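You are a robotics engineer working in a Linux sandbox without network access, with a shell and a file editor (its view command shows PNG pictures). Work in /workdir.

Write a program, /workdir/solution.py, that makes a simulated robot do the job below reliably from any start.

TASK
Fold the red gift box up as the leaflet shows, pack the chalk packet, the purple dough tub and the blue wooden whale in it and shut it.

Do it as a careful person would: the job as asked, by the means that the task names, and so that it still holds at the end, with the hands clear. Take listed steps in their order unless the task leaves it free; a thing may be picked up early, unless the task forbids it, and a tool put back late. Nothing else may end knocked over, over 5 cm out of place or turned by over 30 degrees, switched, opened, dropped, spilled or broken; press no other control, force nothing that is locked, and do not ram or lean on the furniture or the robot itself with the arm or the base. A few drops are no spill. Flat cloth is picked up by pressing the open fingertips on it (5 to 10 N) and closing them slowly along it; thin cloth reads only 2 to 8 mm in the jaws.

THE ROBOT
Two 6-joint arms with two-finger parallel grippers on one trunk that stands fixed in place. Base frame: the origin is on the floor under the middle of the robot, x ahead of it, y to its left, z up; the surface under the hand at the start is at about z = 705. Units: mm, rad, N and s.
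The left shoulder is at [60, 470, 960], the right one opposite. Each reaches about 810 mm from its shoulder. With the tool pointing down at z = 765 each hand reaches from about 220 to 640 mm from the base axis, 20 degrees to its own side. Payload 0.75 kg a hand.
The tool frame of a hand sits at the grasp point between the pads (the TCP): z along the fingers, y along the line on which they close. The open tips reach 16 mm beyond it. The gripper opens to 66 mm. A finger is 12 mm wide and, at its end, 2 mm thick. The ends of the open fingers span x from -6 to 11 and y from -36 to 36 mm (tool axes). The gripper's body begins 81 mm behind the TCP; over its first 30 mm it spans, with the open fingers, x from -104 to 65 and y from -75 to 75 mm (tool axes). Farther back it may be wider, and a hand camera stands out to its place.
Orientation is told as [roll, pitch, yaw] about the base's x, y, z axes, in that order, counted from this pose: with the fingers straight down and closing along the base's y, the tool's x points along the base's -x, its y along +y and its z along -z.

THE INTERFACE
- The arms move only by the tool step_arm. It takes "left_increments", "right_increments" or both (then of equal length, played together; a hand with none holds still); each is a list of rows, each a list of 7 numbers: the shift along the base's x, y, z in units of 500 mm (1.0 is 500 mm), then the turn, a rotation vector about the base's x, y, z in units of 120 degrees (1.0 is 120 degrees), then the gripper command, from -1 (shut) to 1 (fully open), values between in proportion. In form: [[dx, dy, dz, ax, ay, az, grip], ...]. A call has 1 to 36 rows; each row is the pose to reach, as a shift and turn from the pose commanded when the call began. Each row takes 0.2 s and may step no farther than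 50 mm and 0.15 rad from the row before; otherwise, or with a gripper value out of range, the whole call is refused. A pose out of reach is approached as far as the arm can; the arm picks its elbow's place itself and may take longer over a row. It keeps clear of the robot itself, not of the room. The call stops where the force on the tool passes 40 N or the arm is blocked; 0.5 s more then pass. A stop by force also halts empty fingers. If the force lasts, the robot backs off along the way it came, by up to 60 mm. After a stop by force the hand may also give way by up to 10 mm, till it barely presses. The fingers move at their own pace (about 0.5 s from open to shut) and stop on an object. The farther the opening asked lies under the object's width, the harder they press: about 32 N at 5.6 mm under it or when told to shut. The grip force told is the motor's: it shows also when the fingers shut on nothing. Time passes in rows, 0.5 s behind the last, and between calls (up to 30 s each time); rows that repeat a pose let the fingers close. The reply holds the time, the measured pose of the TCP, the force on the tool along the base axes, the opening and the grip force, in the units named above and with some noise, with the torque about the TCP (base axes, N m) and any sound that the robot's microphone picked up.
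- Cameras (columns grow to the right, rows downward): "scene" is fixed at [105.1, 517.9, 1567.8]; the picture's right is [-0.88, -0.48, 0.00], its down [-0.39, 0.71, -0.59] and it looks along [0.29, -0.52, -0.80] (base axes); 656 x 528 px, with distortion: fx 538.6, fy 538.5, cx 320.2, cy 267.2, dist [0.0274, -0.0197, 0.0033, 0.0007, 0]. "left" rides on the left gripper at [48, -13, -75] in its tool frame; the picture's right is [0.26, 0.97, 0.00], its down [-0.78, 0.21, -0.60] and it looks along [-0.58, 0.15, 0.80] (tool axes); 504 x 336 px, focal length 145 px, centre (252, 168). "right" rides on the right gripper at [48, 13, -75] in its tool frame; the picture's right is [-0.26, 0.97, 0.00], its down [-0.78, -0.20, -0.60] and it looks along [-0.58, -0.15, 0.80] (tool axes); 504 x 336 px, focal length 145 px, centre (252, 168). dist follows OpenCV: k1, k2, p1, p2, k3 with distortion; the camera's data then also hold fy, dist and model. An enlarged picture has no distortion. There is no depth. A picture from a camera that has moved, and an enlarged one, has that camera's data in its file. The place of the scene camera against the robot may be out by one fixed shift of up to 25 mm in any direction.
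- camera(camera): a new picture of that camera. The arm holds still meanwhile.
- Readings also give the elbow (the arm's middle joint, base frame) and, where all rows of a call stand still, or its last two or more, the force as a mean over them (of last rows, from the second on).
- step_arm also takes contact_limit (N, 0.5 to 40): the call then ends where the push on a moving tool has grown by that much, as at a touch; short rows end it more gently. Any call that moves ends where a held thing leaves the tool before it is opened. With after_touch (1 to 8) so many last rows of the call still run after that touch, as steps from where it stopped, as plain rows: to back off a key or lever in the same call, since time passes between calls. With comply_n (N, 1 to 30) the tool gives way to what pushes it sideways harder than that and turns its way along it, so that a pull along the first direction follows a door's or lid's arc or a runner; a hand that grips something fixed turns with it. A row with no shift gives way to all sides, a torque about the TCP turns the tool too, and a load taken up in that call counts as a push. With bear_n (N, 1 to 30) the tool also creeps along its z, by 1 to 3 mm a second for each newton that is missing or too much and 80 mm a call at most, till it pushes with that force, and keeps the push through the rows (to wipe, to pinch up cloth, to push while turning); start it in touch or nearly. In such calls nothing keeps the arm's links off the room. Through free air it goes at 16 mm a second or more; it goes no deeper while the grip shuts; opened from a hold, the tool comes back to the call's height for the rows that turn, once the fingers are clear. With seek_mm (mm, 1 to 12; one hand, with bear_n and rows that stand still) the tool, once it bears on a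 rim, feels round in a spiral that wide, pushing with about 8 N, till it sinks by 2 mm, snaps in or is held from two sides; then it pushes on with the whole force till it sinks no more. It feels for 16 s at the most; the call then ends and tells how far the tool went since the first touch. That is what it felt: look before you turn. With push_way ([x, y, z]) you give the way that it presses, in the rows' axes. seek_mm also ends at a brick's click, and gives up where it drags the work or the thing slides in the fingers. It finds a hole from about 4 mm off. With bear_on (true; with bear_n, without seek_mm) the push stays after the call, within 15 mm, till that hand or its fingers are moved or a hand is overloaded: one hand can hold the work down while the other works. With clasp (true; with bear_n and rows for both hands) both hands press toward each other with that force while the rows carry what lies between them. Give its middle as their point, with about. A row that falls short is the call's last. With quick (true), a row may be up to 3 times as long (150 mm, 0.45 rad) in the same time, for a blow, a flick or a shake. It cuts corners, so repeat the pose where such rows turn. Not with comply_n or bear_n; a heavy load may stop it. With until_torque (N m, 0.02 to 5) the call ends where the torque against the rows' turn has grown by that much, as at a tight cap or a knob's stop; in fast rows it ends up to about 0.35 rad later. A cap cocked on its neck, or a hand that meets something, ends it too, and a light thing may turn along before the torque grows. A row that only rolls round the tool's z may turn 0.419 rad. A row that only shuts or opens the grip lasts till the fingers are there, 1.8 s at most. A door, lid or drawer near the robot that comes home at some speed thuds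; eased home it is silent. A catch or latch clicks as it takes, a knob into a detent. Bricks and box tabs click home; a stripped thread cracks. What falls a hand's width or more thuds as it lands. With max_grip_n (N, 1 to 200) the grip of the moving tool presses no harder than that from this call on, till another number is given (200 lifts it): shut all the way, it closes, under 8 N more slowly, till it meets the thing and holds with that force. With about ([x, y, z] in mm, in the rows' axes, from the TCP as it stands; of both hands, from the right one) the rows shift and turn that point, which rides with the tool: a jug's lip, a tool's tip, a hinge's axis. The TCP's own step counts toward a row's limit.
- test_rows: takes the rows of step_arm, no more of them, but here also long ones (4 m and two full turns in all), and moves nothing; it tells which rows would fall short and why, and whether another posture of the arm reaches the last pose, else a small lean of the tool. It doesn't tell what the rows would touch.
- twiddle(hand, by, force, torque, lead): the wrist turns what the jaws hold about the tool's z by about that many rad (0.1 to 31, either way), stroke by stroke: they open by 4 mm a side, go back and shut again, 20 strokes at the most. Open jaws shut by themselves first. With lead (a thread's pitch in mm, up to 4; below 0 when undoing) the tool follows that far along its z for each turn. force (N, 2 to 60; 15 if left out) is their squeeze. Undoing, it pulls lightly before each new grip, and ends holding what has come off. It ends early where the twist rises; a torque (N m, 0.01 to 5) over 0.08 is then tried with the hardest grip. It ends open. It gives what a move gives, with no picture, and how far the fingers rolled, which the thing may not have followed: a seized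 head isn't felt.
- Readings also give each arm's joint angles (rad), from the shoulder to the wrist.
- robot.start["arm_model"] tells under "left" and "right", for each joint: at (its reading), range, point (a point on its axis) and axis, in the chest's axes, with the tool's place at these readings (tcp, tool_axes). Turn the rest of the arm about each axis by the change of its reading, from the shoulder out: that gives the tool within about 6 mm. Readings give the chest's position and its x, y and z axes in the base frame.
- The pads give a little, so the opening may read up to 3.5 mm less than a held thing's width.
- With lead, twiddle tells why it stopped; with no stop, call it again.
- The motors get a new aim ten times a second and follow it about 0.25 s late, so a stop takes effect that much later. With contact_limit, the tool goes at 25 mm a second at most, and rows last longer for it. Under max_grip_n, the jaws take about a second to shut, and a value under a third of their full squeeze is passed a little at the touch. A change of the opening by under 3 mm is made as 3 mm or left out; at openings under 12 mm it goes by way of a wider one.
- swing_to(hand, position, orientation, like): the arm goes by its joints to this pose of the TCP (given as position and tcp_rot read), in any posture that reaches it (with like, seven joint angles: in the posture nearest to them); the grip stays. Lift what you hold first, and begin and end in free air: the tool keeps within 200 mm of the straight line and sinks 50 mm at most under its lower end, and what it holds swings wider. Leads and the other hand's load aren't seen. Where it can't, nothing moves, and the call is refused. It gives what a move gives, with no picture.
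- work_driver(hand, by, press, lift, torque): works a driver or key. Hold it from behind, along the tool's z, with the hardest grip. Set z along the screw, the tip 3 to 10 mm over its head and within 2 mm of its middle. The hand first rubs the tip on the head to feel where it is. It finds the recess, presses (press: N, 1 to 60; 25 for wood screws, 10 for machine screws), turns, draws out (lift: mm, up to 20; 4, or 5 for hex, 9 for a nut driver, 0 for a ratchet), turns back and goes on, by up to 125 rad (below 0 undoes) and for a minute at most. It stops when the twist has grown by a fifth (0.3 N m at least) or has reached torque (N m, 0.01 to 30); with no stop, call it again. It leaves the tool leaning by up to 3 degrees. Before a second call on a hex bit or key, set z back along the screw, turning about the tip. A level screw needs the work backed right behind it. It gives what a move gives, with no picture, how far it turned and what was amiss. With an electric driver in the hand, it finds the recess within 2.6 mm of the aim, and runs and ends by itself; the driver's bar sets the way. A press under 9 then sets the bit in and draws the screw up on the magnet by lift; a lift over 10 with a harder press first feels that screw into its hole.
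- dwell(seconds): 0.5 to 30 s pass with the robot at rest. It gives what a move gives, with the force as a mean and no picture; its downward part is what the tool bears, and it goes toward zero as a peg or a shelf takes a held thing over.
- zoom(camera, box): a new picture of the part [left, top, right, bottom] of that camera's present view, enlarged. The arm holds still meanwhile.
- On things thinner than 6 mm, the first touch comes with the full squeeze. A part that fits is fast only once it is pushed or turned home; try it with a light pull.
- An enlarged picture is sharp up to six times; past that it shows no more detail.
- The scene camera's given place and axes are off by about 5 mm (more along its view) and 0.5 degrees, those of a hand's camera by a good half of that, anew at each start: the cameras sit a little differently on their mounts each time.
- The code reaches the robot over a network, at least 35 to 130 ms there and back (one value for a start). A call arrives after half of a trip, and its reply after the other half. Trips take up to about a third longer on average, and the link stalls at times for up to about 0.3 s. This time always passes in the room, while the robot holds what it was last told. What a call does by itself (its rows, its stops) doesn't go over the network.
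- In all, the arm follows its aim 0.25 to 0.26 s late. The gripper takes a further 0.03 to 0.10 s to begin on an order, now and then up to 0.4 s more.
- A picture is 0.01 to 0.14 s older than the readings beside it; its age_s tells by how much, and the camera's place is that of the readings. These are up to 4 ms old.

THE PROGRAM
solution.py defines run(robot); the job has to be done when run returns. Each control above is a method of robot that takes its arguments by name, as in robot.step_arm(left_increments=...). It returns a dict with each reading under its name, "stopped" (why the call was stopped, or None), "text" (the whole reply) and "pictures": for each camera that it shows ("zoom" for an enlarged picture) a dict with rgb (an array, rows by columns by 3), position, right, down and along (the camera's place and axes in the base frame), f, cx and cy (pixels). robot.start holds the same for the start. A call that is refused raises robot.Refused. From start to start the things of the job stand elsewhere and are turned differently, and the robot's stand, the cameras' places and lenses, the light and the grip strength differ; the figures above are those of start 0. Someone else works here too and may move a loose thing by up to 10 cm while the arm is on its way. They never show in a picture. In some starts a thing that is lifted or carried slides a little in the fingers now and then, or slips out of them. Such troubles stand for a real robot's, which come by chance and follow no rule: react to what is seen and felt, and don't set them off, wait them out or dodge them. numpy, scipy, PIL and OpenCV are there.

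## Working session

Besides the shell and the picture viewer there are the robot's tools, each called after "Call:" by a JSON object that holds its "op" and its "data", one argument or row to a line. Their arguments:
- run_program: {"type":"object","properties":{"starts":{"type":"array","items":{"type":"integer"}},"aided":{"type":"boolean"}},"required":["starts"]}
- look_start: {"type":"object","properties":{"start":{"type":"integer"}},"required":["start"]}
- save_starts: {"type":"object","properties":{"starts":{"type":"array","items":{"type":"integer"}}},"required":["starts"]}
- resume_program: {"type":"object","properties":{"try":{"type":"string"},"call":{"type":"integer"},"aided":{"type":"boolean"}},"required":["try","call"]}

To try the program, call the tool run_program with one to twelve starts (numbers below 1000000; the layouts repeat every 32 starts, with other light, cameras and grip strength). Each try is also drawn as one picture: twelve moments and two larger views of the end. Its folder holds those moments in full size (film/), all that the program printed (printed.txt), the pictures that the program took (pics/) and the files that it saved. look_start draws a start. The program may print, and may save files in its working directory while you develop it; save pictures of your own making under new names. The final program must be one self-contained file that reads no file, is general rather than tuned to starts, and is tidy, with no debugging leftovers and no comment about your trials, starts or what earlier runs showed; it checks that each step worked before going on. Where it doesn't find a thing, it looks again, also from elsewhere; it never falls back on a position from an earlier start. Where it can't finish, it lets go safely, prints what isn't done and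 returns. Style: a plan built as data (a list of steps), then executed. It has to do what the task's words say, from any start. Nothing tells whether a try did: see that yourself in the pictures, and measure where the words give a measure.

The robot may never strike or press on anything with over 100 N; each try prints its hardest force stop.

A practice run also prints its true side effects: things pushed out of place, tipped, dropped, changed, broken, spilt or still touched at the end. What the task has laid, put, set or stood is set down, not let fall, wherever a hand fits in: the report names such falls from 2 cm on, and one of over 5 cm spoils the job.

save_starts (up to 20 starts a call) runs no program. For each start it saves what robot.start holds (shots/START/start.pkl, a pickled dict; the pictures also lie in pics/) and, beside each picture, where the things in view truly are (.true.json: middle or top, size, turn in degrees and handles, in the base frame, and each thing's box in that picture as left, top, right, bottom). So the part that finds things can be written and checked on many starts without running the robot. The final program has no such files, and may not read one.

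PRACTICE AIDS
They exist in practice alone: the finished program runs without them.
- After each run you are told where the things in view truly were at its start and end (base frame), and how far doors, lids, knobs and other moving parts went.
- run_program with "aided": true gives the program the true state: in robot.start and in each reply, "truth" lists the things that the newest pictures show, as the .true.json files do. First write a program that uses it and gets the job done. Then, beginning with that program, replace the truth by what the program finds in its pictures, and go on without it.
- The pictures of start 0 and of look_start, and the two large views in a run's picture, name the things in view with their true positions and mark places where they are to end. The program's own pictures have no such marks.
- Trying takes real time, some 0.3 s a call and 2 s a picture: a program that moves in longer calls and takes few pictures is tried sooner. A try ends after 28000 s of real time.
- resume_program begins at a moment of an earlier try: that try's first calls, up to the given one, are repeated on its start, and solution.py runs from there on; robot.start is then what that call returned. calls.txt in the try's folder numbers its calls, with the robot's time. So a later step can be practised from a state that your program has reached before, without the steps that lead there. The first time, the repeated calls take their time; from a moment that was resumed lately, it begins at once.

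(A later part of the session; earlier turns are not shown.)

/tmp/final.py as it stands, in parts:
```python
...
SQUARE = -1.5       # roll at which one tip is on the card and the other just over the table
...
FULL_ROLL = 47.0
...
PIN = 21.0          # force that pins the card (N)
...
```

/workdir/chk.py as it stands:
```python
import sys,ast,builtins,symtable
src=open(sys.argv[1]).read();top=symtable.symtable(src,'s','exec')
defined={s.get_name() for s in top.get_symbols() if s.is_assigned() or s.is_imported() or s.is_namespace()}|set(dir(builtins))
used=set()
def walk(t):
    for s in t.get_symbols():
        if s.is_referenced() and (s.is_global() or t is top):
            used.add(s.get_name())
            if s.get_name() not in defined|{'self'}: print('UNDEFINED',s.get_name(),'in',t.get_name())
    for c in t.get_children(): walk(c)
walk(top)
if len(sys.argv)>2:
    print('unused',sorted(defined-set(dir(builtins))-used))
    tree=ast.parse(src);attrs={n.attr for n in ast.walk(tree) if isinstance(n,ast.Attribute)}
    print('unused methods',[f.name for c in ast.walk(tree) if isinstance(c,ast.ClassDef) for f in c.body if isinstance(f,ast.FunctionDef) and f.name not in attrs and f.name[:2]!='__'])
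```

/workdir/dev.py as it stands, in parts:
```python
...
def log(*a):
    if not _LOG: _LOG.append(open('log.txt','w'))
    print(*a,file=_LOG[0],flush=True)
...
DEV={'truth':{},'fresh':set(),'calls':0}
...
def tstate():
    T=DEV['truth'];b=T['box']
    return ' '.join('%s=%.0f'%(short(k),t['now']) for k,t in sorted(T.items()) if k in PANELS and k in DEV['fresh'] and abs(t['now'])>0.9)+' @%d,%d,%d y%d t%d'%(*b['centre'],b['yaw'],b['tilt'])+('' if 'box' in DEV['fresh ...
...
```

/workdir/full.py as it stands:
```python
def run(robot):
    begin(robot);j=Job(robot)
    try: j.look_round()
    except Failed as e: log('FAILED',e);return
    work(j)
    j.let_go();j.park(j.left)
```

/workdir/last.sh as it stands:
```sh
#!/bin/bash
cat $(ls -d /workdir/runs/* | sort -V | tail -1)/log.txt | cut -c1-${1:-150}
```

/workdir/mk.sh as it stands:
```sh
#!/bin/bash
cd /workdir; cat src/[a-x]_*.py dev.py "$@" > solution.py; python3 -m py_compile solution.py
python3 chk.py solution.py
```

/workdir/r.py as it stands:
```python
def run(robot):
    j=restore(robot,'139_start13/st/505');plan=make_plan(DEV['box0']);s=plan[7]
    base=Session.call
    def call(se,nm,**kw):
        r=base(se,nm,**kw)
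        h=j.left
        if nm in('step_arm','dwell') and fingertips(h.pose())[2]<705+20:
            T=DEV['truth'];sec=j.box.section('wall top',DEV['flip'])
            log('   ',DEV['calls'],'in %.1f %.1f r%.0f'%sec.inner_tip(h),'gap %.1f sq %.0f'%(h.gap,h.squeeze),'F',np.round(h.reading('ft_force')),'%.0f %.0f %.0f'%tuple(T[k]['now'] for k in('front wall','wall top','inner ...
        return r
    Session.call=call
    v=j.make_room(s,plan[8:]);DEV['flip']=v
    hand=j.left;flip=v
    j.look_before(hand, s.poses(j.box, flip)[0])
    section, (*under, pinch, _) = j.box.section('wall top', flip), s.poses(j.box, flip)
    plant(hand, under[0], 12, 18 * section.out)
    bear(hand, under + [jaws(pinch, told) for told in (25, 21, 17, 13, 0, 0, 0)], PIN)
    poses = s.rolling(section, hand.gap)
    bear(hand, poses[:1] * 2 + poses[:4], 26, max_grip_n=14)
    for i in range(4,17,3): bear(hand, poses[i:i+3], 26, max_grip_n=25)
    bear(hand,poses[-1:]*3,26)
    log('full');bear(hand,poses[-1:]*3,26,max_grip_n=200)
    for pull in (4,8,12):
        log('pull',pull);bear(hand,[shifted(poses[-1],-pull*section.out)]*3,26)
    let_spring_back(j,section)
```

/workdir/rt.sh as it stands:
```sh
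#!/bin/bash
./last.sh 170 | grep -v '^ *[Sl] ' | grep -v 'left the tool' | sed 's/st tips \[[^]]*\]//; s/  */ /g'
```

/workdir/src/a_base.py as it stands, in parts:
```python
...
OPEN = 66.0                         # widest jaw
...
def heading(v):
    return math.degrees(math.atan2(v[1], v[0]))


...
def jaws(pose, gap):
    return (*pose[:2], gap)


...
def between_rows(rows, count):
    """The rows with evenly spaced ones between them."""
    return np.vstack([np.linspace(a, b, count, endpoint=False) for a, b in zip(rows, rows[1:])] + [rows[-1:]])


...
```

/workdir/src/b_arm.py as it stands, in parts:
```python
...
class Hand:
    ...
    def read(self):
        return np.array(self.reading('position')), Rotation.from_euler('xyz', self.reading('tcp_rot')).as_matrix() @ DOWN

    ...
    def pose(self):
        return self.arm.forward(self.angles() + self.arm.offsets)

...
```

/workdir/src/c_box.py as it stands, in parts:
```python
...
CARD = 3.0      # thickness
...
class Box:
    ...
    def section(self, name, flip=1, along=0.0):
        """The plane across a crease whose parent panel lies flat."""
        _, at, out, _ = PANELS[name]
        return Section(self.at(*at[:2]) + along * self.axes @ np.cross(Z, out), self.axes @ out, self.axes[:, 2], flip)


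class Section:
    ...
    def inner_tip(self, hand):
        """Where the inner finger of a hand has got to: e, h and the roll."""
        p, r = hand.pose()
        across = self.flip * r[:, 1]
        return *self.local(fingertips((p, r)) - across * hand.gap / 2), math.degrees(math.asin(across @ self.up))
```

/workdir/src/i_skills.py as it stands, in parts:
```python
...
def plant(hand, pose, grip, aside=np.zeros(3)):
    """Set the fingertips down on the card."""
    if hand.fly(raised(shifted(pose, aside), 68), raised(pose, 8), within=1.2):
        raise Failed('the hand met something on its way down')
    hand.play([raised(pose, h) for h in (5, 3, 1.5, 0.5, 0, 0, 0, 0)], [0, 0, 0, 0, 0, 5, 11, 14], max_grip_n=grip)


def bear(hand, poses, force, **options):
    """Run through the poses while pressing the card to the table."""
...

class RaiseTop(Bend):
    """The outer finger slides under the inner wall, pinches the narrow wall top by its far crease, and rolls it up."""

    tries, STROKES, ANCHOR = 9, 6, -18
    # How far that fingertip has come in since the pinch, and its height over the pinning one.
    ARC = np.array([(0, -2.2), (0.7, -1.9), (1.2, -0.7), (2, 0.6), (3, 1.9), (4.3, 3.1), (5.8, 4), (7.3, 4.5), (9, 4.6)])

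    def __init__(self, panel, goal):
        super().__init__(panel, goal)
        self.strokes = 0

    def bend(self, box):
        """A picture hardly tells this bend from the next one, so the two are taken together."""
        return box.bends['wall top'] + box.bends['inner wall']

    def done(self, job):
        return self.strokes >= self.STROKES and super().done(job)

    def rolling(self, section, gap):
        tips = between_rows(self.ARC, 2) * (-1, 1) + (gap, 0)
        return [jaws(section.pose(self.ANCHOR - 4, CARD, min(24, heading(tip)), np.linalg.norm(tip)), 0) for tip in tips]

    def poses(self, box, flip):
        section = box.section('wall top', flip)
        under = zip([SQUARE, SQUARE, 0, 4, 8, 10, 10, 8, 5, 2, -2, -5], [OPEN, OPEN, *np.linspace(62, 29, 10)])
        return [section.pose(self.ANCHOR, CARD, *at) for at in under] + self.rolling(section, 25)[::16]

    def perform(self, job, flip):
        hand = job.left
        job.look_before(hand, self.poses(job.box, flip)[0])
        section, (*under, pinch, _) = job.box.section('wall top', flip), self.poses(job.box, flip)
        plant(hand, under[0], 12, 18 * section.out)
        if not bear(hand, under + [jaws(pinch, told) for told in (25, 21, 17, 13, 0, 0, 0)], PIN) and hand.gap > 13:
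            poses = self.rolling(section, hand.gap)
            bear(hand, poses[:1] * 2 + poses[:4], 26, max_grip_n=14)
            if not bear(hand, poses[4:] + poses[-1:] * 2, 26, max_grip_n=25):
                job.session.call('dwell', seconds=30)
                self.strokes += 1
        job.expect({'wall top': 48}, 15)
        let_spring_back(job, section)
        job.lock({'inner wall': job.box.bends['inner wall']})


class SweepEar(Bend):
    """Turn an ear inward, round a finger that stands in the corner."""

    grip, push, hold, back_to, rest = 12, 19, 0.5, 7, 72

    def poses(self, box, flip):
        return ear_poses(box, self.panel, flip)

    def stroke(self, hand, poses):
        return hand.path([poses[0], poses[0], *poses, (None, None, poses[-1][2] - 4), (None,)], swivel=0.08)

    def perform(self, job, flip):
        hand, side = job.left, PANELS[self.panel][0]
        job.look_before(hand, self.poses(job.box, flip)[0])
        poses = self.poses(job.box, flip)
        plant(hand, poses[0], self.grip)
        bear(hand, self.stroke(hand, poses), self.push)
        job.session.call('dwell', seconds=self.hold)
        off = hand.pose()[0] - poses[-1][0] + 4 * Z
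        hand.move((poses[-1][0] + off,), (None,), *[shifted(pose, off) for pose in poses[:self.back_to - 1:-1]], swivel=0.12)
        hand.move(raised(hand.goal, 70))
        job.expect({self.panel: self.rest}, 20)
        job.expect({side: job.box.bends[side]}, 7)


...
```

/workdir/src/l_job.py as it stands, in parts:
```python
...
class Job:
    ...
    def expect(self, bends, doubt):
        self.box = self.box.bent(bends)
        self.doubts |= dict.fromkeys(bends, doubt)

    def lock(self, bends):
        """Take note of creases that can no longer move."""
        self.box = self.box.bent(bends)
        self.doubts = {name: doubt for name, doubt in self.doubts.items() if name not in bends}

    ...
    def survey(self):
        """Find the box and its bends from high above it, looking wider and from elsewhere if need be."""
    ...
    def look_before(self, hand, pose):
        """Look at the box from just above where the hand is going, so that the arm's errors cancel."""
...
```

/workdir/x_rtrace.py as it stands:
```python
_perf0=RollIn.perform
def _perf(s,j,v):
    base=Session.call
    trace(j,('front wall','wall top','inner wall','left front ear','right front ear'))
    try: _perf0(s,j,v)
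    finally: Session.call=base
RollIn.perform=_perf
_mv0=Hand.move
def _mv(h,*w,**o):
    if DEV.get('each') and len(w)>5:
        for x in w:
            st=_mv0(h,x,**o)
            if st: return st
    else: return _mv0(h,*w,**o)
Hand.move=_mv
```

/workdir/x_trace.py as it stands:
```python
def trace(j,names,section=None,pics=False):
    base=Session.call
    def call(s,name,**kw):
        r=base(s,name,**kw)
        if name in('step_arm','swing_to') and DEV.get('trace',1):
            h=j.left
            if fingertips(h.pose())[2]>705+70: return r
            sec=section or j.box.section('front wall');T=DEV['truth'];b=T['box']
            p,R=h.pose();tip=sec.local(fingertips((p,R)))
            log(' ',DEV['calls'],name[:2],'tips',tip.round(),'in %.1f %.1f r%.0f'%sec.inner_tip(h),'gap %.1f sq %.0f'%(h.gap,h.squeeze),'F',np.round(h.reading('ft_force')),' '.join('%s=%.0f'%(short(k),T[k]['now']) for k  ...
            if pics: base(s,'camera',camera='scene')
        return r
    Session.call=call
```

```bash
cd /workdir; python3 - <<'E'
s=open('r.py').read()
a=s.index("    log('full')");b=s.index("    let_spring_back")
s=s[:a]+'''    e,h,r=section.inner_tip(hand)
    for roll in (25,30,35,40,45):
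        bear(hand,[jaws(section.pose(e-2,CARD,x,hand.gap),0) for x in (roll-3,roll,roll)],26)
    j.session.call('dwell',seconds=30)
'''+s[b:]+"    j.survey();log(tstate())\n"
open('r.py','w').write(s)
E
./mk.sh r.py
```

```text
(no output)
```

Call:
{"op": "resume_program", "data": {
  "try": "139_start13",
  "call": 505,
  "aided": true
}}

```text
start 13: the program ran to its end; ended at 1311 s after 28 calls; force stops 1, the hardest at 45 N; side effects: none; picture: runs/144_start13/film.png
truly, at the start (base frame, mm): red gift box middle [520.0, 326.0, 706.0], turned 168.0 degrees; chalk packet middle [618.0, -125.0, 720.0], turned -88.0 degrees; red gift box inside top [520.0, 324.0, 708.0], turned 168.0 degrees; purple dough tub middle [531.0, -131.0, 725.0], turned -93.0 degrees; blue wooden whale middle [449.0, -111.0, 720.0], turned -101.0 degrees; red gift box right back ear middle [385.0, 250.0, 706.0], turned to 0.0 degrees (shut 90.0, open 0.0); red gift box right lid wing middle [374.0, 150.0, 706.0], turned to 0.0 degrees (shut 90.0, open 0.0); red gift box right side middle [405.0, 350.0, 706.0], turned to 0.0 degrees (shut 90.0, open 0.0); red gift box back wall middle [499.0, 226.0, 706.0], turned to -0.0 degrees (shut 90.0, open 0.0); red gift box lid middle [479.0, 131.0, 706.0], turned to -0.0 degrees (shut 90.0, open 0.0); red gift box lid flap middle [460.0, 41.0, 706.0], turned to 0.0 degrees (shut 90.0, open 0.0); tray of presents middle [532.0, -121.0, 712.0], turned -93.0 degrees; red gift box right front ear middle [426.0, 450.0, 706.0], turned to -0.0 degrees (shut 90.0, open 0.0); red gift box front wall middle [541.0, 426.0, 706.0], turned to -0.0 degrees (shut 90.0, open 0.0); red gift box left back ear middle [614.0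, 203.0, 706.0], turned to 0.0 degrees (shut 90.0, open 0.0); red gift box left lid wing middle [583.0, 106.0, 706.0], turned to 0.0 degrees (shut 90.0, open 0.0)
truly, at the end (base frame, mm): red gift box middle [534.0, 490.0, 707.0], turned 148.0 degrees; chalk packet middle [618.0, -125.0, 720.0], turned -88.0 degrees; red gift box inside top [533.0, 488.0, 708.0], turned 148.0 degrees; purple dough tub middle [531.0, -131.0, 725.0], turned -93.0 degrees; blue wooden whale middle [449.0, -111.0, 720.0], turned -101.0 degrees; red gift box right back ear middle [434.0, 459.0, 737.0], turned to 79.9 degrees (shut 90.0, open 0.0); red gift box left back ear middle [553.0, 381.0, 739.0], turned to 72.3 degrees (shut 90.0, open 0.0); red gift box right side middle [451.0, 540.0, 732.0], turned to 77.6 degrees (shut 90.0, open 0.0); red gift box back wall middle [480.0, 402.0, 707.0], turned to 0.0 degrees (shut 90.0, open 0.0); red gift box left side middle [618.0, 438.0, 731.0], turned to 72.7 degrees (shut 90.0, open 0.0); red gift box right front ear middle [517.0, 594.0, 738.0], turned to 77.3 degrees (shut 90.0, open 0.0); red gift box lid middle [430.0, 320.0, 707.0], turned to -0.0 degrees (shut 90.0, open 0.0); red gift box left front ear middle [639.0, 522.0, 739.0], turned to 71.6 degrees (shut 90.0, open 0.0); red gift box right lid wing middle [337.0, 373.0, 707.0], turned to 0.0 degrees (shut 90.0, open 0.0); red gift box left lid wing middle [519.0, 261.0, 707.0], turned to 0.0 degrees (shut 90.0, open 0.0); red gift box inner wall middle [601.0, 598.0, 737.0], turned to 47.6 degrees (shut 90.0, open 0.0)
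truly, parts that move: red gift box right back ear turns from 90 (shut) to 0 (open) degrees: 0 at the start, 0 to 80 on the way, 79.9 at the end; red gift box right lid wing turns from 90 (shut) to 0 (open) degrees: 0 at the start, 0 to 0 on the way, 0 at the end; red gift box right side turns from 90 (shut) to 0 (open) degrees: 0 at the start, 0 to 77.6 on the way, 77.6 at the end; red gift box back wall turns from 90 (shut) to 0 (open) degrees: -0 at the start, -0.1 to -0 on the way, 0 at the end; red gift box lid turns from 90 (shut) to 0 (open) degrees: -0 at the start, -0 to -0 on the way, -0 at the end; red gift box lid flap turns from 90 (shut) to 0 (open) degrees: 0 at the start, 0 to 0 on the way, 0 at the end; red gift box right front ear turns from 90 (shut) to 0 (open) degrees: -0 at the start, -0 to 81.3 on the way, 77.3 at the end; red gift box front wall turns from 90 (shut) to 0 (open) degrees: -0 at the start, -0.3 to -0 on the way, -0.1 at the end
```

```bash
cd /workdir; ./rt.sh
```

```text
 try 1 ease 0.6
 509 in -17.7 11.3 r-2 gap 66.0 sq 0 F [1. 0. 0.] -0 42 53 @528,484 
 510 in -17.3 4.4 r-1 gap 65.9 sq 0 F [ 0. 1. 16.] -0 42 53 @528,484 
 511 in -15.2 4.5 r-4 gap 21.4 sq 10 F [ 1. 1. 20.] -0 49 53 @529,485 
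 512 in -15.0 4.0 r-3 gap 20.4 sq 12 F [ 2. 0. 27.] -0 61 53 @529,485 
 513 in -11.5 4.3 r3 gap 15.0 sq 23 F [ 0. 1. 28.] -0 86 28 @529,485 
 514 in -11.7 4.4 r9 gap 14.6 sq 21 F [ 1. -0. 27.] -0 92 27 @529,485 
 515 in -11.7 4.7 r15 gap 14.0 sq 20 F [ 2. 1. 27.] -0 98 27 @529,485 
 516 in -3.3 5.9 r21 gap 4.2 sq 33 F [ 7. 4. 20.] -0 71 48 @527,481 
 517 in -3.2 5.7 r22 gap 4.0 sq 33 F [ 4. 2. 26.] -0 72 48 @527,481 
 518 in -3.2 5.7 r22 gap 4.0 sq 33 F [ 1. 4. 27.] -0 73 47 @527,481 
 call 519 step_arm row 3 passed its limit at 45 N 
 519 in -2.8 6.3 r24 gap 3.8 sq 33 F [-2. 0. 2.] 0 77 44 @528,481 STOP
 520 in -0.0 5.7 r31 gap 3.6 sq 33 F [-7. -2. 22.] -0 85 44 @531,482 
 521 in 1.1 5.8 r36 gap 3.6 sq 33 F [-9. -3. 30.] -0 90 44 @532,483 
 522 in 0.8 5.8 r41 gap 3.6 sq 33 F [-7. -1. 27.] -0 95 44 @532,483 
 523 in 0.5 5.7 r46 gap 3.6 sq 33 F [-7. -1. 25.] -0 99 45 @532,483 
 524 in 0.7 5.6 r46 gap 3.8 sq 33 F [-2. -2. 24.] -0 99 45 @533,483 
 526 in 4.5 6.1 r4 gap 65.8 sq 0 F [-4. -1. 0.] -0 54 49 @531,488 
 off e1 0.70
iw=48 lbe=72 lfe=72 ls=73 rbe=80 rfe=77 rs=78 @534,490,707 y148 t0
```

```bash
cd /workdir; python3 - <<'E'
s=open('src/i_skills.py').read()
a=s.index('class RaiseTop');b=s.index('class SweepEar')
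s=s[:a]+'''class RaiseTop(Bend):
    """The outer finger slides under the inner wall, pinches the narrow wall top by its far crease, and rolls it up.

    The first strokes only start the crease. The last ones go on past square, and hold it there."""

    tries, FIRST, LAST, ANCHOR = 8, 3, 2, -18
    # How far that fingertip has come in since the pinch, and its height over the pinning one.
    ARC = np.array([(0, -2.2), (0.7, -1.9), (1.2, -0.7), (2, 0.6), (3, 1.9), (4.3, 3.1), (5.8, 4), (7.3, 4.5), (9, 4.6)])

    def __init__(self, panel, goal):
        super().__init__(panel, goal)
        self.strokes = 0

    def bend(self, box):
        """A picture hardly tells this bend from the next one, so the two are taken together."""
        return box.bends['wall top'] + box.bends['inner wall']

    def done(self, job):
        return self.strokes >= self.FIRST + self.LAST and super().done(job)

    def rolling(self, section, gap):
        tips = between_rows(self.ARC, 2) * (-1, 1) + (gap, 0)
        rows = [(self.ANCHOR - 4, min(24, heading(tip)), np.linalg.norm(tip)) for tip in tips]
        if self.strokes >= self.FIRST:
            rows += [*np.linspace(rows[-1], (-8, FULL_ROLL, 4), 12)[1:]]
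        return [jaws(section.pose(e, CARD, roll, gap), 0) for e, roll, gap in rows]

    def poses(self, box, flip):
        section = box.section('wall top', flip)
        under = zip([SQUARE, SQUARE, 0, 4, 8, 10, 10, 8, 5, 2, -2, -5], [OPEN, OPEN, *np.linspace(62, 29, 10)])
        rolling = self.rolling(section, 25)
        return [section.pose(self.ANCHOR, CARD, *at) for at in under] + [rolling[0], rolling[-1]]

    def perform(self, job, flip):
        hand = job.left
        job.look_before(hand, self.poses(job.box, flip)[0])
        section, (*under, pinch, _) = job.box.section('wall top', flip), self.poses(job.box, flip)
        plant(hand, under[0], 12, 18 * section.out)
        if not bear(hand, under + [jaws(pinch, told) for told in (25, 21, 17, 13, 0, 0, 0)], PIN) and hand.gap > 13:
            poses = self.rolling(section, hand.gap)
            bear(hand, poses[:1] * 2 + poses[:4], 26, max_grip_n=14)
            if not bear(hand, poses[4:] + poses[-1:] * 2, 26, max_grip_n=25):
                self.strokes += 1
                if self.strokes > self.FIRST:
                    job.session.call('dwell', seconds=30)
        job.expect({'wall top': 48}, 15)
        let_spring_back(job, section)
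        job.lock({'inner wall': job.box.bends['inner wall']})


'''+s[b:]
open('src/i_skills.py','w').write(s)
E
cat > x_peak.py <<'E'
_lsb1=let_spring_back
def let_spring_back(j,sec):
    T=DEV['truth']
    if 'wall top' in T and np.linalg.norm(sec.origin-j.box.section('wall top').origin)<3:
        log('  pk %.0f,%.0f g%.0f r%.0f'%(T['wall top']['now'],T['inner wall']['now'],j.left.gap,sec.inner_tip(j.left)[2]))
    _lsb1(j,sec)
E
./mk.sh x_trace.py x_rtrace.py x_peak.py full.py
```

```text
(no output)
```

Call:
{"op": "run_program", "data": {
  "starts": [13,34,8,5,18,20],
  "aided": true
}}

```text
start 13: the program ran to its end; ended at 2690 s after 1172 calls; force stops 3, the hardest at 47 N; side effects: none; picture: runs/145_start13/film.png
truly, at the start (base frame, mm): red gift box middle [520.0, 326.0, 706.0], turned 168.0 degrees; chalk packet middle [618.0, -125.0, 720.0], turned -88.0 degrees; red gift box inside top [520.0, 324.0, 708.0], turned 168.0 degrees; purple dough tub middle [531.0, -131.0, 725.0], turned -93.0 degrees; blue wooden whale middle [449.0, -111.0, 720.0], turned -101.0 degrees; red gift box right back ear middle [385.0, 250.0, 706.0], turned to 0.0 degrees (shut 90.0, open 0.0); red gift box right lid wing middle [374.0, 150.0, 706.0], turned to 0.0 degrees (shut 90.0, open 0.0); red gift box right side middle [405.0, 350.0, 706.0], turned to 0.0 degrees (shut 90.0, open 0.0); red gift box back wall middle [499.0, 226.0, 706.0], turned to -0.0 degrees (shut 90.0, open 0.0); red gift box lid middle [479.0, 131.0, 706.0], turned to -0.0 degrees (shut 90.0, open 0.0); red gift box lid flap middle [460.0, 41.0, 706.0], turned to 0.0 degrees (shut 90.0, open 0.0); tray of presents middle [532.0, -121.0, 712.0], turned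 -93.0 degrees; red gift box right front ear middle [426.0, 450.0, 706.0], turned to -0.0 degrees (shut 90.0, open 0.0); red gift box front wall middle [541.0, 426.0, 706.0], turned to -0.0 degrees (shut 90.0, open 0.0); red gift box left back ear middle [614.0, 203.0, 706.0], turned to 0.0 degrees (shut 90.0, open 0.0); red gift box left lid wing middle [583.0, 106.0, 706.0], turned to 0.0 degrees (shut 90.0, open 0.0)
truly, at the end (base frame, mm): red gift box middle [520.0, 93.0, 706.0], turned 2.0 degrees; chalk packet middle [480.0, 71.0, 718.0], turned -76.0 degrees; red gift box inside top [520.0, 95.0, 708.0], turned 2.0 degrees; purple dough tub middle [550.0, 112.0, 723.0], turned -77.0 degrees; blue wooden whale middle [549.0, 71.0, 718.0], turned -177.0 degrees; red gift box lid flap middle [517.0, 189.0, 879.0], turned to 69.7 degrees (shut 90.0, open 0.0); red gift box left lid wing middle [432.0, 189.0, 803.0], turned to 96.5 degrees (shut 90.0, open 0.0); red gift box lid middle [516.0, 212.0, 801.0], turned to 65.7 degrees (shut 90.0, open 0.0)
truly, parts that move: red gift box right back ear turns from 90 (shut) to 0 (open) degrees: 0 at the start, -14.1 to 161.9 on the way, 103.6 at the end; red gift box right lid wing turns from 90 (shut) to 0 (open) degrees: 0 at the start, 0 to 158.8 on the way, 95.3 at the end; red gift box right side turns from 90 (shut) to 0 (open) degrees: 0 at the start, 0 to 141.4 on the way, 89.1 at the end; red gift box back wall turns from 90 (shut) to 0 (open) degrees: -0 at the start, -55.4 to 56.2 on the way, 26.8 at the end; red gift box lid turns from 90 (shut) to 0 (open) degrees: -0 at the start, -10.4 to 110.4 on the way, 65.7 at the end; red gift box lid flap turns from 90 (shut) to 0 (open) degrees: 0 at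 the start, -1.6 to 125.4 on the way, 69.7 at the end; red gift box right front ear turns from 90 (shut) to 0 (open) degrees: -0 at the start, -14.2 to 140.5 on the way, 89.6 at the end; red gift box front wall turns from 90 (shut) to 0 (open) degrees: -0 at the start, -2.1 to 90.5 on the way, 89.4 at the end

start 34: the program ran to its end; ended at 2498 s after 1074 calls; force stops 2, the hardest at 45 N; side effects: none; picture: runs/145_start34/film.png
truly, at the start (base frame, mm): red gift box middle [489.0, 360.0, 706.0], turned 161.0 degrees; chalk packet middle [572.0, -105.0, 720.0], turned -92.0 degrees; red gift box inside top [488.0, 358.0, 708.0], turned 161.0 degrees; purple dough tub middle [486.0, -104.0, 725.0], turned -97.0 degrees; blue wooden whale middle [405.0, -79.0, 720.0], turned -105.0 degrees; dial middle [635.0, -760.0, 753.0], turned to 0.0 degrees (shut 0.0, open 355.0); kitchen timer middle [635.0, -760.0, 722.0], turned -100.0 degrees; sponge middle [635.0, -585.0, 721.0]; table lamp switch middle [761.0, -720.0, 797.0], slid to -0.0 (shut 0.0, open 2.0); red gift box right back ear middle [345.0, 301.0, 706.0], turned to 0.0 degrees (shut 90.0, open 0.0); right birch drawer middle [481.0, -599.0, 591.0], slid to 0.0 (shut 0.0, open 304.0); red gift box back wall middle [456.0, 263.0, 706.0], turned to -0.0 degrees (shut 90.0, open 0.0); red gift box right lid wing middle [323.0, 202.0, 706.0], turned to 0.0 degrees (shut 90.0, open 0.0); red gift box right side middle [378.0, 398.0, 706.0], turned to 0.0 degrees (shut 90.0, open 0.0); red gift box lid middle [425.0, 171.0, 706.0], turned to -0.0 degrees (shut 90.0, open 0.0); red gift box left back ear middle [567.0, 226.0, 706.0], turned to 0.0 degrees (shut 90.0, open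 0.0)
truly, at the end (base frame, mm): red gift box middle [477.0, 141.0, 706.0], turned 3.0 degrees; chalk packet middle [441.0, 142.0, 718.0], turned -86.0 degrees; red gift box inside top [477.0, 142.0, 708.0], turned 3.0 degrees; purple dough tub middle [509.0, 188.0, 723.0], turned -63.0 degrees; blue wooden whale middle [503.0, 118.0, 728.0], turned 4.0 degrees; red gift box left back ear middle [410.0, 210.0, 732.0], turned to 90.5 degrees (shut 90.0, open 0.0); red gift box back wall middle [473.0, 218.0, 732.0], turned to 87.7 degrees (shut 90.0, open 0.0); glockenspiel mallet middle [612.0, -370.0, 713.0], turned -90.0 degrees; sponge middle [635.0, -585.0, 721.0]
truly, parts that move: dial turns from 0 (shut) to 355 (open) degrees: 0 at the start, 0 to 0 on the way, 0 at the end; table lamp switch slides from 0 (shut) to 2 (open) mm: -0 at the start, -0 to -0 on the way, -0 at the end; red gift box right back ear turns from 90 (shut) to 0 (open) degrees: 0 at the start, -18.7 to 154.4 on the way, 90.8 at the end; right birch drawer slides from 0 (shut) to 304 (open) mm: 0 at the start, 0 to 0 on the way, 0 at the end; red gift box back wall turns from 90 (shut) to 0 (open) degrees: -0 at the start, -1.2 to 90.5 on the way, 87.7 at the end; red gift box right lid wing turns from 90 (shut) to 0 (open) degrees: 0 at the start, 0 to 157 on the way, 93.7 at the end; red gift box right side turns from 90 (shut) to 0 (open) degrees: 0 at the start, 0 to 142.8 on the way, 89.6 at the end; red gift box lid turns from 90 (shut) to 0 (open) degrees: -0 at the start, -0.3 to 93.1 on the way, 93.1 at the end

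start 8: the program ran to its end; ended at 1653 s after 779 calls; force stops 9, the hardest at 58 N; side effects: none; picture: runs/145_start8/film.png
truly, at the start (base frame, mm): red gift box middle [410.0, 224.0, 706.0], turned -16.0 degrees; chalk packet middle [524.0, -102.0, 720.0], turned -86.0 degrees; red gift box inside top [411.0, 226.0, 708.0], turned -16.0 degrees; purple dough tub middle [438.0, -111.0, 725.0], turned -91.0 degrees; blue wooden whale middle [355.0, -95.0, 720.0], turned -99.0 degrees; red gift box back wall middle [438.0, 322.0, 706.0], turned to -0.0 degrees (shut 90.0, open 0.0); red gift box right side middle [523.0, 192.0, 706.0], turned to 0.0 degrees (shut 90.0, open 0.0); red gift box right back ear middle [551.0, 290.0, 706.0], turned to 0.0 degrees (shut 90.0, open 0.0); red gift box front wall middle [383.0, 125.0, 706.0], turned to -0.0 degrees (shut 90.0, open 0.0); red gift box left side middle [298.0, 256.0, 706.0], turned to -0.0 degrees (shut 90.0, open 0.0); red gift box right front ear middle [495.0, 94.0, 706.0], turned to -0.0 degrees (shut 90.0, open 0.0); red gift box wall top middle [375.0, 98.0, 706.0], turned to -0.0 degrees (shut 90.0, open 0.0); red gift box left back ear middle [325.0, 353.0, 706.0], turned to 0.0 degrees (shut 90.0, open 0.0); tray of presents middle [438.0, -101.0, 712.0], turned -91.0 degrees; red gift box lid middle [464.0, 416.0, 706.0], turned to 0.0 degrees (shut 90.0, open 0.0); red gift box inner wall middle [367.0, 70.0, 706.0], turned to -0.0 degrees (shut 90.0, open 0.0)
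truly, at the end (base frame, mm): red gift box middle [448.0, 272.0, 706.0], turned 142.0 degrees; chalk packet middle [524.0, -102.0, 720.0], turned -86.0 degrees; red gift box inside top [447.0, 271.0, 708.0], turned 142.0 degrees; purple dough tub middle [438.0, -111.0, 725.0], turned -91.0 degrees; blue wooden whale middle [355.0, -95.0, 720.0], turned -99.0 degrees; red gift box right front ear middle [442.0, 377.0, 737.0], turned to 78.3 degrees (shut 90.0, open 0.0); red gift box right side middle [372.0, 331.0, 732.0], turned to 77.9 degrees (shut 90.0, open 0.0); red gift box inner wall middle [499.0, 338.0, 764.0], turned to 47.2 degrees (shut 90.0, open 0.0); red gift box wall top middle [513.0, 357.0, 750.0], turned to 54.5 degrees (shut 90.0, open 0.0); red gift box front wall middle [505.0, 345.0, 727.0], turned to 52.4 degrees (shut 90.0, open 0.0); red gift box right back ear middle [343.0, 250.0, 737.0], turned to 73.5 degrees (shut 90.0, open 0.0); glockenspiel mallet middle [562.0, -370.0, 713.0], turned -90.0 degrees; sponge middle [585.0, -585.0, 721.0]; red gift box left front ear middle [547.0, 293.0, 735.0], turned to 82.7 degrees (shut 90.0, open 0.0); dial middle [585.0, -760.0, 753.0], turned to 0.0 degrees (shut 0.0, open 355.0); right birch drawer middle [431.0, -599.0, 591.0], slid to 0.0 (shut 0.0, open 304.0)
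truly, parts that move: red gift box back wall turns from 90 (shut) to 0 (open) degrees: -0 at the start, -0.9 to 0.2 on the way, 0 at the end; red gift box right side turns from 90 (shut) to 0 (open) degrees: 0 at the start, 0 to 131.3 on the way, 77.9 at the end; red gift box right back ear turns from 90 (shut) to 0 (open) degrees: 0 at the start, 0 to 138.3 on the way, 73.5 at the end; red gift box front wall turns from 90 (shut) to 0 (open) degrees: -0 at the start, -2.1 to 92 on the way, 52.4 at the end; red gift box left side turns from 90 (shut) to 0 (open) degrees: -0 at the start, -0 to 140.3 on the way, 83.9 at the end; red gift box right front ear turns from 90 (shut) to 0 (open) degrees: -0 at the start, -0.1 to 127.4 on the way, 78.3 at the end; red gift box wall top turns from 90 (shut) to 0 (open) degrees: -0 at the start, -0.1 to 96.8 on the way, 54.5 at the end; red gift box left back ear turns from 90 (shut) to 0 (open) degrees: 0 at the start, -11.9 to 141.2 on the way, 75.2 at the end

start 5: the program ran to its end; ended at 2607 s after 1210 calls; force stops 7, the hardest at 47 N; side effects: none; picture: runs/145_start5/film.png
truly, at the start (base frame, mm): red gift box middle [451.0, 171.0, 706.0], turned -174.0 degrees; chalk packet middle [473.0, -256.0, 720.0], turned -86.0 degrees; red gift box inside top [451.0, 169.0, 708.0], turned -174.0 degrees; purple dough tub middle [387.0, -264.0, 725.0], turned -91.0 degrees; blue wooden whale middle [304.0, -248.0, 720.0], turned -99.0 degrees; tray of presents middle [387.0, -254.0, 712.0], turned -91.0 degrees; red gift box lid flap middle [481.0, -120.0, 706.0], turned to 0.0 degrees (shut 90.0, open 0.0); red gift box right lid wing middle [366.0, -42.0, 706.0], turned to 0.0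 degrees (shut 90.0, open 0.0); red gift box lid middle [472.0, -28.0, 706.0], turned to 0.0 degrees (shut 90.0, open 0.0); blue stacking ring middle [585.0, -120.0, 714.0], turned -90.0 degrees; red gift box right back ear middle [345.0, 57.0, 706.0], turned to 0.0 degrees (shut 90.0, open 0.0); blue cylinder block middle [608.0, -243.0, 724.0], turned -73.0 degrees; red gift box right side middle [335.0, 159.0, 706.0], turned to 0.0 degrees (shut 90.0, open 0.0); red cube block middle [630.0, -190.0, 721.0], turned -90.0 degrees; red gift box back wall middle [462.0, 69.0, 706.0], turned to -0.0 degrees (shut 90.0, open 0.0); red gift box left lid wing middle [578.0, -20.0, 706.0], turned to 0.0 degrees (shut 90.0, open 0.0)
truly, at the end (base frame, mm): red gift box middle [433.0, 131.0, 706.0], turned 13.0 degrees; red gift box inside top [432.0, 133.0, 708.0], turned 13.0 degrees; glockenspiel mallet middle [512.0, -520.0, 713.0], turned -90.0 degrees; tray of presents middle [387.0, -267.0, 712.0], turned -93.0 degrees; toy glockenspiel middle [600.0, -520.0, 718.0], turned -90.0 degrees; sponge middle [535.0, -735.0, 721.0]; red gift box back wall middle [415.0, 207.0, 732.0], turned to 87.9 degrees (shut 90.0, open 0.0); red gift box left back ear middle [354.0, 188.0, 732.0], turned to 89.6 degrees (shut 90.0, open 0.0); green hexagon block middle [608.0, -349.0, 724.0], turned -39.0 degrees; red gift box right back ear middle [477.0, 217.0, 732.0], turned to 89.5 degrees (shut 90.0, open 0.0)
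truly, parts that move: red gift box lid flap turns from 90 (shut) to 0 (open) degrees: 0 at the start, 0 to 126.6 on the way, 85.6 at the end; red gift box right lid wing turns from 90 (shut) to 0 (open) degrees: 0 at the start, 0 to 158.5 on the way, 94.7 at the end; red gift box lid turns from 90 (shut) to 0 (open) degrees: 0 at the start, -0.3 to 94.2 on the way, 94.2 at the end; red gift box right back ear turns from 90 (shut) to 0 (open) degrees: 0 at the start, -31.5 to 150.8 on the way, 89.5 at the end; red gift box right side turns from 90 (shut) to 0 (open) degrees: 0 at the start, 0 to 148.9 on the way, 89.6 at the end; red gift box back wall turns from 90 (shut) to 0 (open) degrees: -0 at the start, -1 to 90.5 on the way, 87.9 at the end; red gift box left lid wing turns from 90 (shut) to 0 (open) degrees: 0 at the start, 0 to 159.8 on the way, 95.4 at the end; red gift box right front ear turns from 90 (shut) to 0 (open) degrees: -0 at the start, -31 to 137.9 on the way, 89.6 at the end

start 18: the program ran to its end; ended at 372 s after 178 calls; force stops 0; side effects: none; picture: runs/145_start18/film.png
truly, at the start (base frame, mm): red gift box middle [308.0, 161.0, 706.0], turned -148.0 degrees; chalk packet middle [402.0, -308.0, 720.0], turned -103.0 degrees; red gift box inside top [309.0, 159.0, 708.0], turned -148.0 degrees; purple dough tub middle [317.0, -291.0, 725.0], turned -108.0 degrees; blue wooden whale middle [242.0, -250.0, 720.0], turned -116.0 degrees; red gift box back wall middle [361.0, 74.0, 706.0], turned to -0.0 degrees (shut 90.0, open 0.0); tray of presents middle [320.0, -281.0, 712.0], turned -108.0 degrees; red gift box right back ear middle [261.0, 13.0, 706.0], turned to 0.0 degrees (shut 90.0, open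 0.0); red gift box lid middle [412.0, -9.0, 706.0], turned to 0.0 degrees (shut 90.0, open 0.0); red gift box left back ear middle [461.0, 136.0, 706.0], turned to 0.0 degrees (shut 90.0, open 0.0); red gift box right side middle [208.0, 100.0, 706.0], turned to 0.0 degrees (shut 90.0, open 0.0); red gift box right lid wing middle [323.0, -67.0, 706.0], turned to 0.0 degrees (shut 90.0, open 0.0); red gift box left side middle [408.0, 222.0, 706.0], turned to 0.0 degrees (shut 90.0, open 0.0); red gift box left lid wing middle [505.0, 44.0, 706.0], turned to 0.0 degrees (shut 90.0, open 0.0); red gift box front wall middle [254.0, 248.0, 706.0], turned to -0.0 degrees (shut 90.0, open 0.0); red gift box lid flap middle [461.0, -88.0, 706.0], turned to 0.0 degrees (shut 90.0, open 0.0)
truly, at the end (base frame, mm): red gift box middle [407.0, 482.0, 706.0], turned 165.0 degrees; chalk packet middle [402.0, -308.0, 720.0], turned -103.0 degrees; red gift box inside top [407.0, 480.0, 708.0], turned 165.0 degrees; purple dough tub middle [317.0, -291.0, 725.0], turned -108.0 degrees; blue wooden whale middle [242.0, -250.0, 720.0], turned -116.0 degrees; red gift box right side middle [297.0, 511.0, 718.0], turned to 27.0 degrees (shut 90.0, open 0.0); red gift box right front ear middle [324.0, 610.0, 718.0], turned to 0.4 degrees (shut 90.0, open 0.0); red gift box right back ear middle [270.0, 413.0, 718.0], turned to 0.1 degrees (shut 90.0, open 0.0); glockenspiel mallet middle [462.0, -520.0, 713.0], turned -90.0 degrees; red gift box front wall middle [434.0, 580.0, 707.0], turned to 0.1 degrees (shut 90.0, open 0.0); red gift box left side middle [497.0, 457.0, 732.0], turned to 86.7 degrees (shut 90.0, open 0.0); red gift box back wall middle [380.0, 383.0, 707.0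], turned to 0.0 degrees (shut 90.0, open 0.0); red gift box wall top middle [441.0, 608.0, 707.0], turned to 0.0 degrees (shut 90.0, open 0.0); red gift box left front ear middle [528.0, 555.0, 732.0], turned to -9.7 degrees (shut 90.0, open 0.0); red gift box inner wall middle [449.0, 636.0, 707.0], turned to 0.0 degrees (shut 90.0, open 0.0); red gift box left back ear middle [475.0, 358.0, 732.0], turned to -9.7 degrees (shut 90.0, open 0.0)
truly, parts that move: red gift box back wall turns from 90 (shut) to 0 (open) degrees: -0 at the start, -0.7 to 0.1 on the way, 0 at the end; red gift box right back ear turns from 90 (shut) to 0 (open) degrees: 0 at the start, 0 to 0.2 on the way, 0.1 at the end; red gift box lid turns from 90 (shut) to 0 (open) degrees: 0 at the start, -0.1 to 0.2 on the way, -0 at the end; red gift box left back ear turns from 90 (shut) to 0 (open) degrees: 0 at the start, -25.2 to 0.1 on the way, -9.7 at the end; red gift box right side turns from 90 (shut) to 0 (open) degrees: 0 at the start, 0 to 59.6 on the way, 27 at the end; red gift box right lid wing turns from 90 (shut) to 0 (open) degrees: 0 at the start, 0 to 0.1 on the way, 0.1 at the end; red gift box left side turns from 90 (shut) to 0 (open) degrees: 0 at the start, 0 to 145.2 on the way, 86.7 at the end; red gift box left lid wing turns from 90 (shut) to 0 (open) degrees: 0 at the start, 0 to 0.1 on the way, 0.1 at the end

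start 20: the program ran to its end; ended at 2573 s after 1030 calls; force stops 3, the hardest at 46 N; side effects: none; picture: runs/145_start20/film.png
truly, at the start (base frame, mm): red gift box middle [357.0, 278.0, 706.0], turned 28.0 degrees; chalk packet middle [476.0, -120.0, 720.0], turned -85.0 degrees; red gift box inside top [356.0, 279.0, 708.0], turned 28.0 degrees; purple dough tub middle [390.0, -130.0, 725.0], turned -90.0 degrees; blue wooden whale middle [307.0, -115.0, 720.0], turned -98.0 degrees; red gift box right side middle [461.0, 333.0, 706.0], turned to -0.0 degrees (shut 90.0, open 0.0); gift box leaflet middle [675.0, 370.0, 838.0], turned -89.0 degrees; red gift box right front ear middle [509.0, 242.0, 706.0], turned to -0.0 degrees (shut 90.0, open 0.0); tray of presents middle [390.0, -120.0, 712.0], turned -90.0 degrees; red gift box left front ear middle [302.0, 132.0, 706.0], turned to -0.0 degrees (shut 90.0, open 0.0); red gift box right back ear middle [413.0, 423.0, 706.0], turned to 0.0 degrees (shut 90.0, open 0.0); red gift box front wall middle [405.0, 187.0, 706.0], turned to -0.0 degrees (shut 90.0, open 0.0); red gift box wall top middle [419.0, 162.0, 706.0], turned to -0.0 degrees (shut 90.0, open 0.0); red gift box back wall middle [309.0, 368.0, 706.0], turned to -0.0 degrees (shut 90.0, open 0.0); red gift box inner wall middle [432.0, 137.0, 706.0], turned to 0.0 degrees (shut 90.0, open 0.0); red gift box right lid wing middle [356.0, 507.0, 706.0], turned to 0.0 degrees (shut 90.0, open 0.0)
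truly, at the end (base frame, mm): red gift box middle [384.0, 188.0, 706.0], turned -29.0 degrees; red gift box inside top [385.0, 190.0, 708.0], turned -29.0 degrees; sponge middle [535.0, -585.0, 721.0]; glockenspiel mallet middle [512.0, -370.0, 713.0], turned -90.0 degrees; red gift box left back ear middle [364.0, 283.0, 732.0], turned to 89.5 degrees (shut 90.0, open 0.0); red gift box back wall middle [422.0, 256.0, 732.0], turned to 87.7 degrees (shut 90.0, open 0.0); red gift box left lid wing middle [311.0, 234.0, 735.0], turned to 92.3 degrees (shut 90.0, open 0.0); red gift box left side middle [304.0, 232.0, 732.0], turned to 89.7 degrees (shut 90.0, open 0.0); dial middle [535.0, -760.0, 753.0], turned to 0.0 degrees (shut 0.0, open 355.0); red gift box lid middle [388.0, 194.0, 754.0], turned to 94.8 degrees (shut 90.0, open 0.0); toy glockenspiel middle [600.0, -370.0, 718.0], turned -90.0 degrees; kitchen timer middle [535.0, -760.0, 722.0], turned -100.0 degrees; right birch drawer middle [381.0, -599.0, 591.0], slid to 0.0 (shut 0.0, open 304.0); gift box leaflet middle [675.0, 370.0, 838.0], turned -89.0 degrees; red gift box right back ear middle [475.0, 222.0, 732.0], turned to 89.5 degrees (shut 90.0, open 0.0)
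truly, parts that move: red gift box right side turns from 90 (shut) to 0 (open) degrees: -0 at the start, -0 to 141.5 on the way, 89.7 at the end; red gift box right front ear turns from 90 (shut) to 0 (open) degrees: -0 at the start, -11.1 to 128.4 on the way, 89.6 at the end; red gift box left front ear turns from 90 (shut) to 0 (open) degrees: -0 at the start, -25 to 144.5 on the way, 89.6 at the end; red gift box right back ear turns from 90 (shut) to 0 (open) degrees: 0 at the start, -11.3 to 151.3 on the way, 89.5 at the end; red gift box front wall turns from 90 (shut) to 0 (open) degrees: -0 at the start, -1.2 to 92.2 on the way, 89.4 at the end; red gift box wall top turns from 90 (shut) to 0 (open) degrees: -0 at the start, -0.1 to 103.5 on the way, 89.7 at the end; red gift box back wall turns from 90 (shut) to 0 (open) degrees: -0 at the start, -1 to 90.5 on the way, 87.7 at the end; red gift box inner wall turns from 90 (shut) to 0 (open) degrees: 0 at the start, 0 to 109.6 on the way, 89.5 at the end
```

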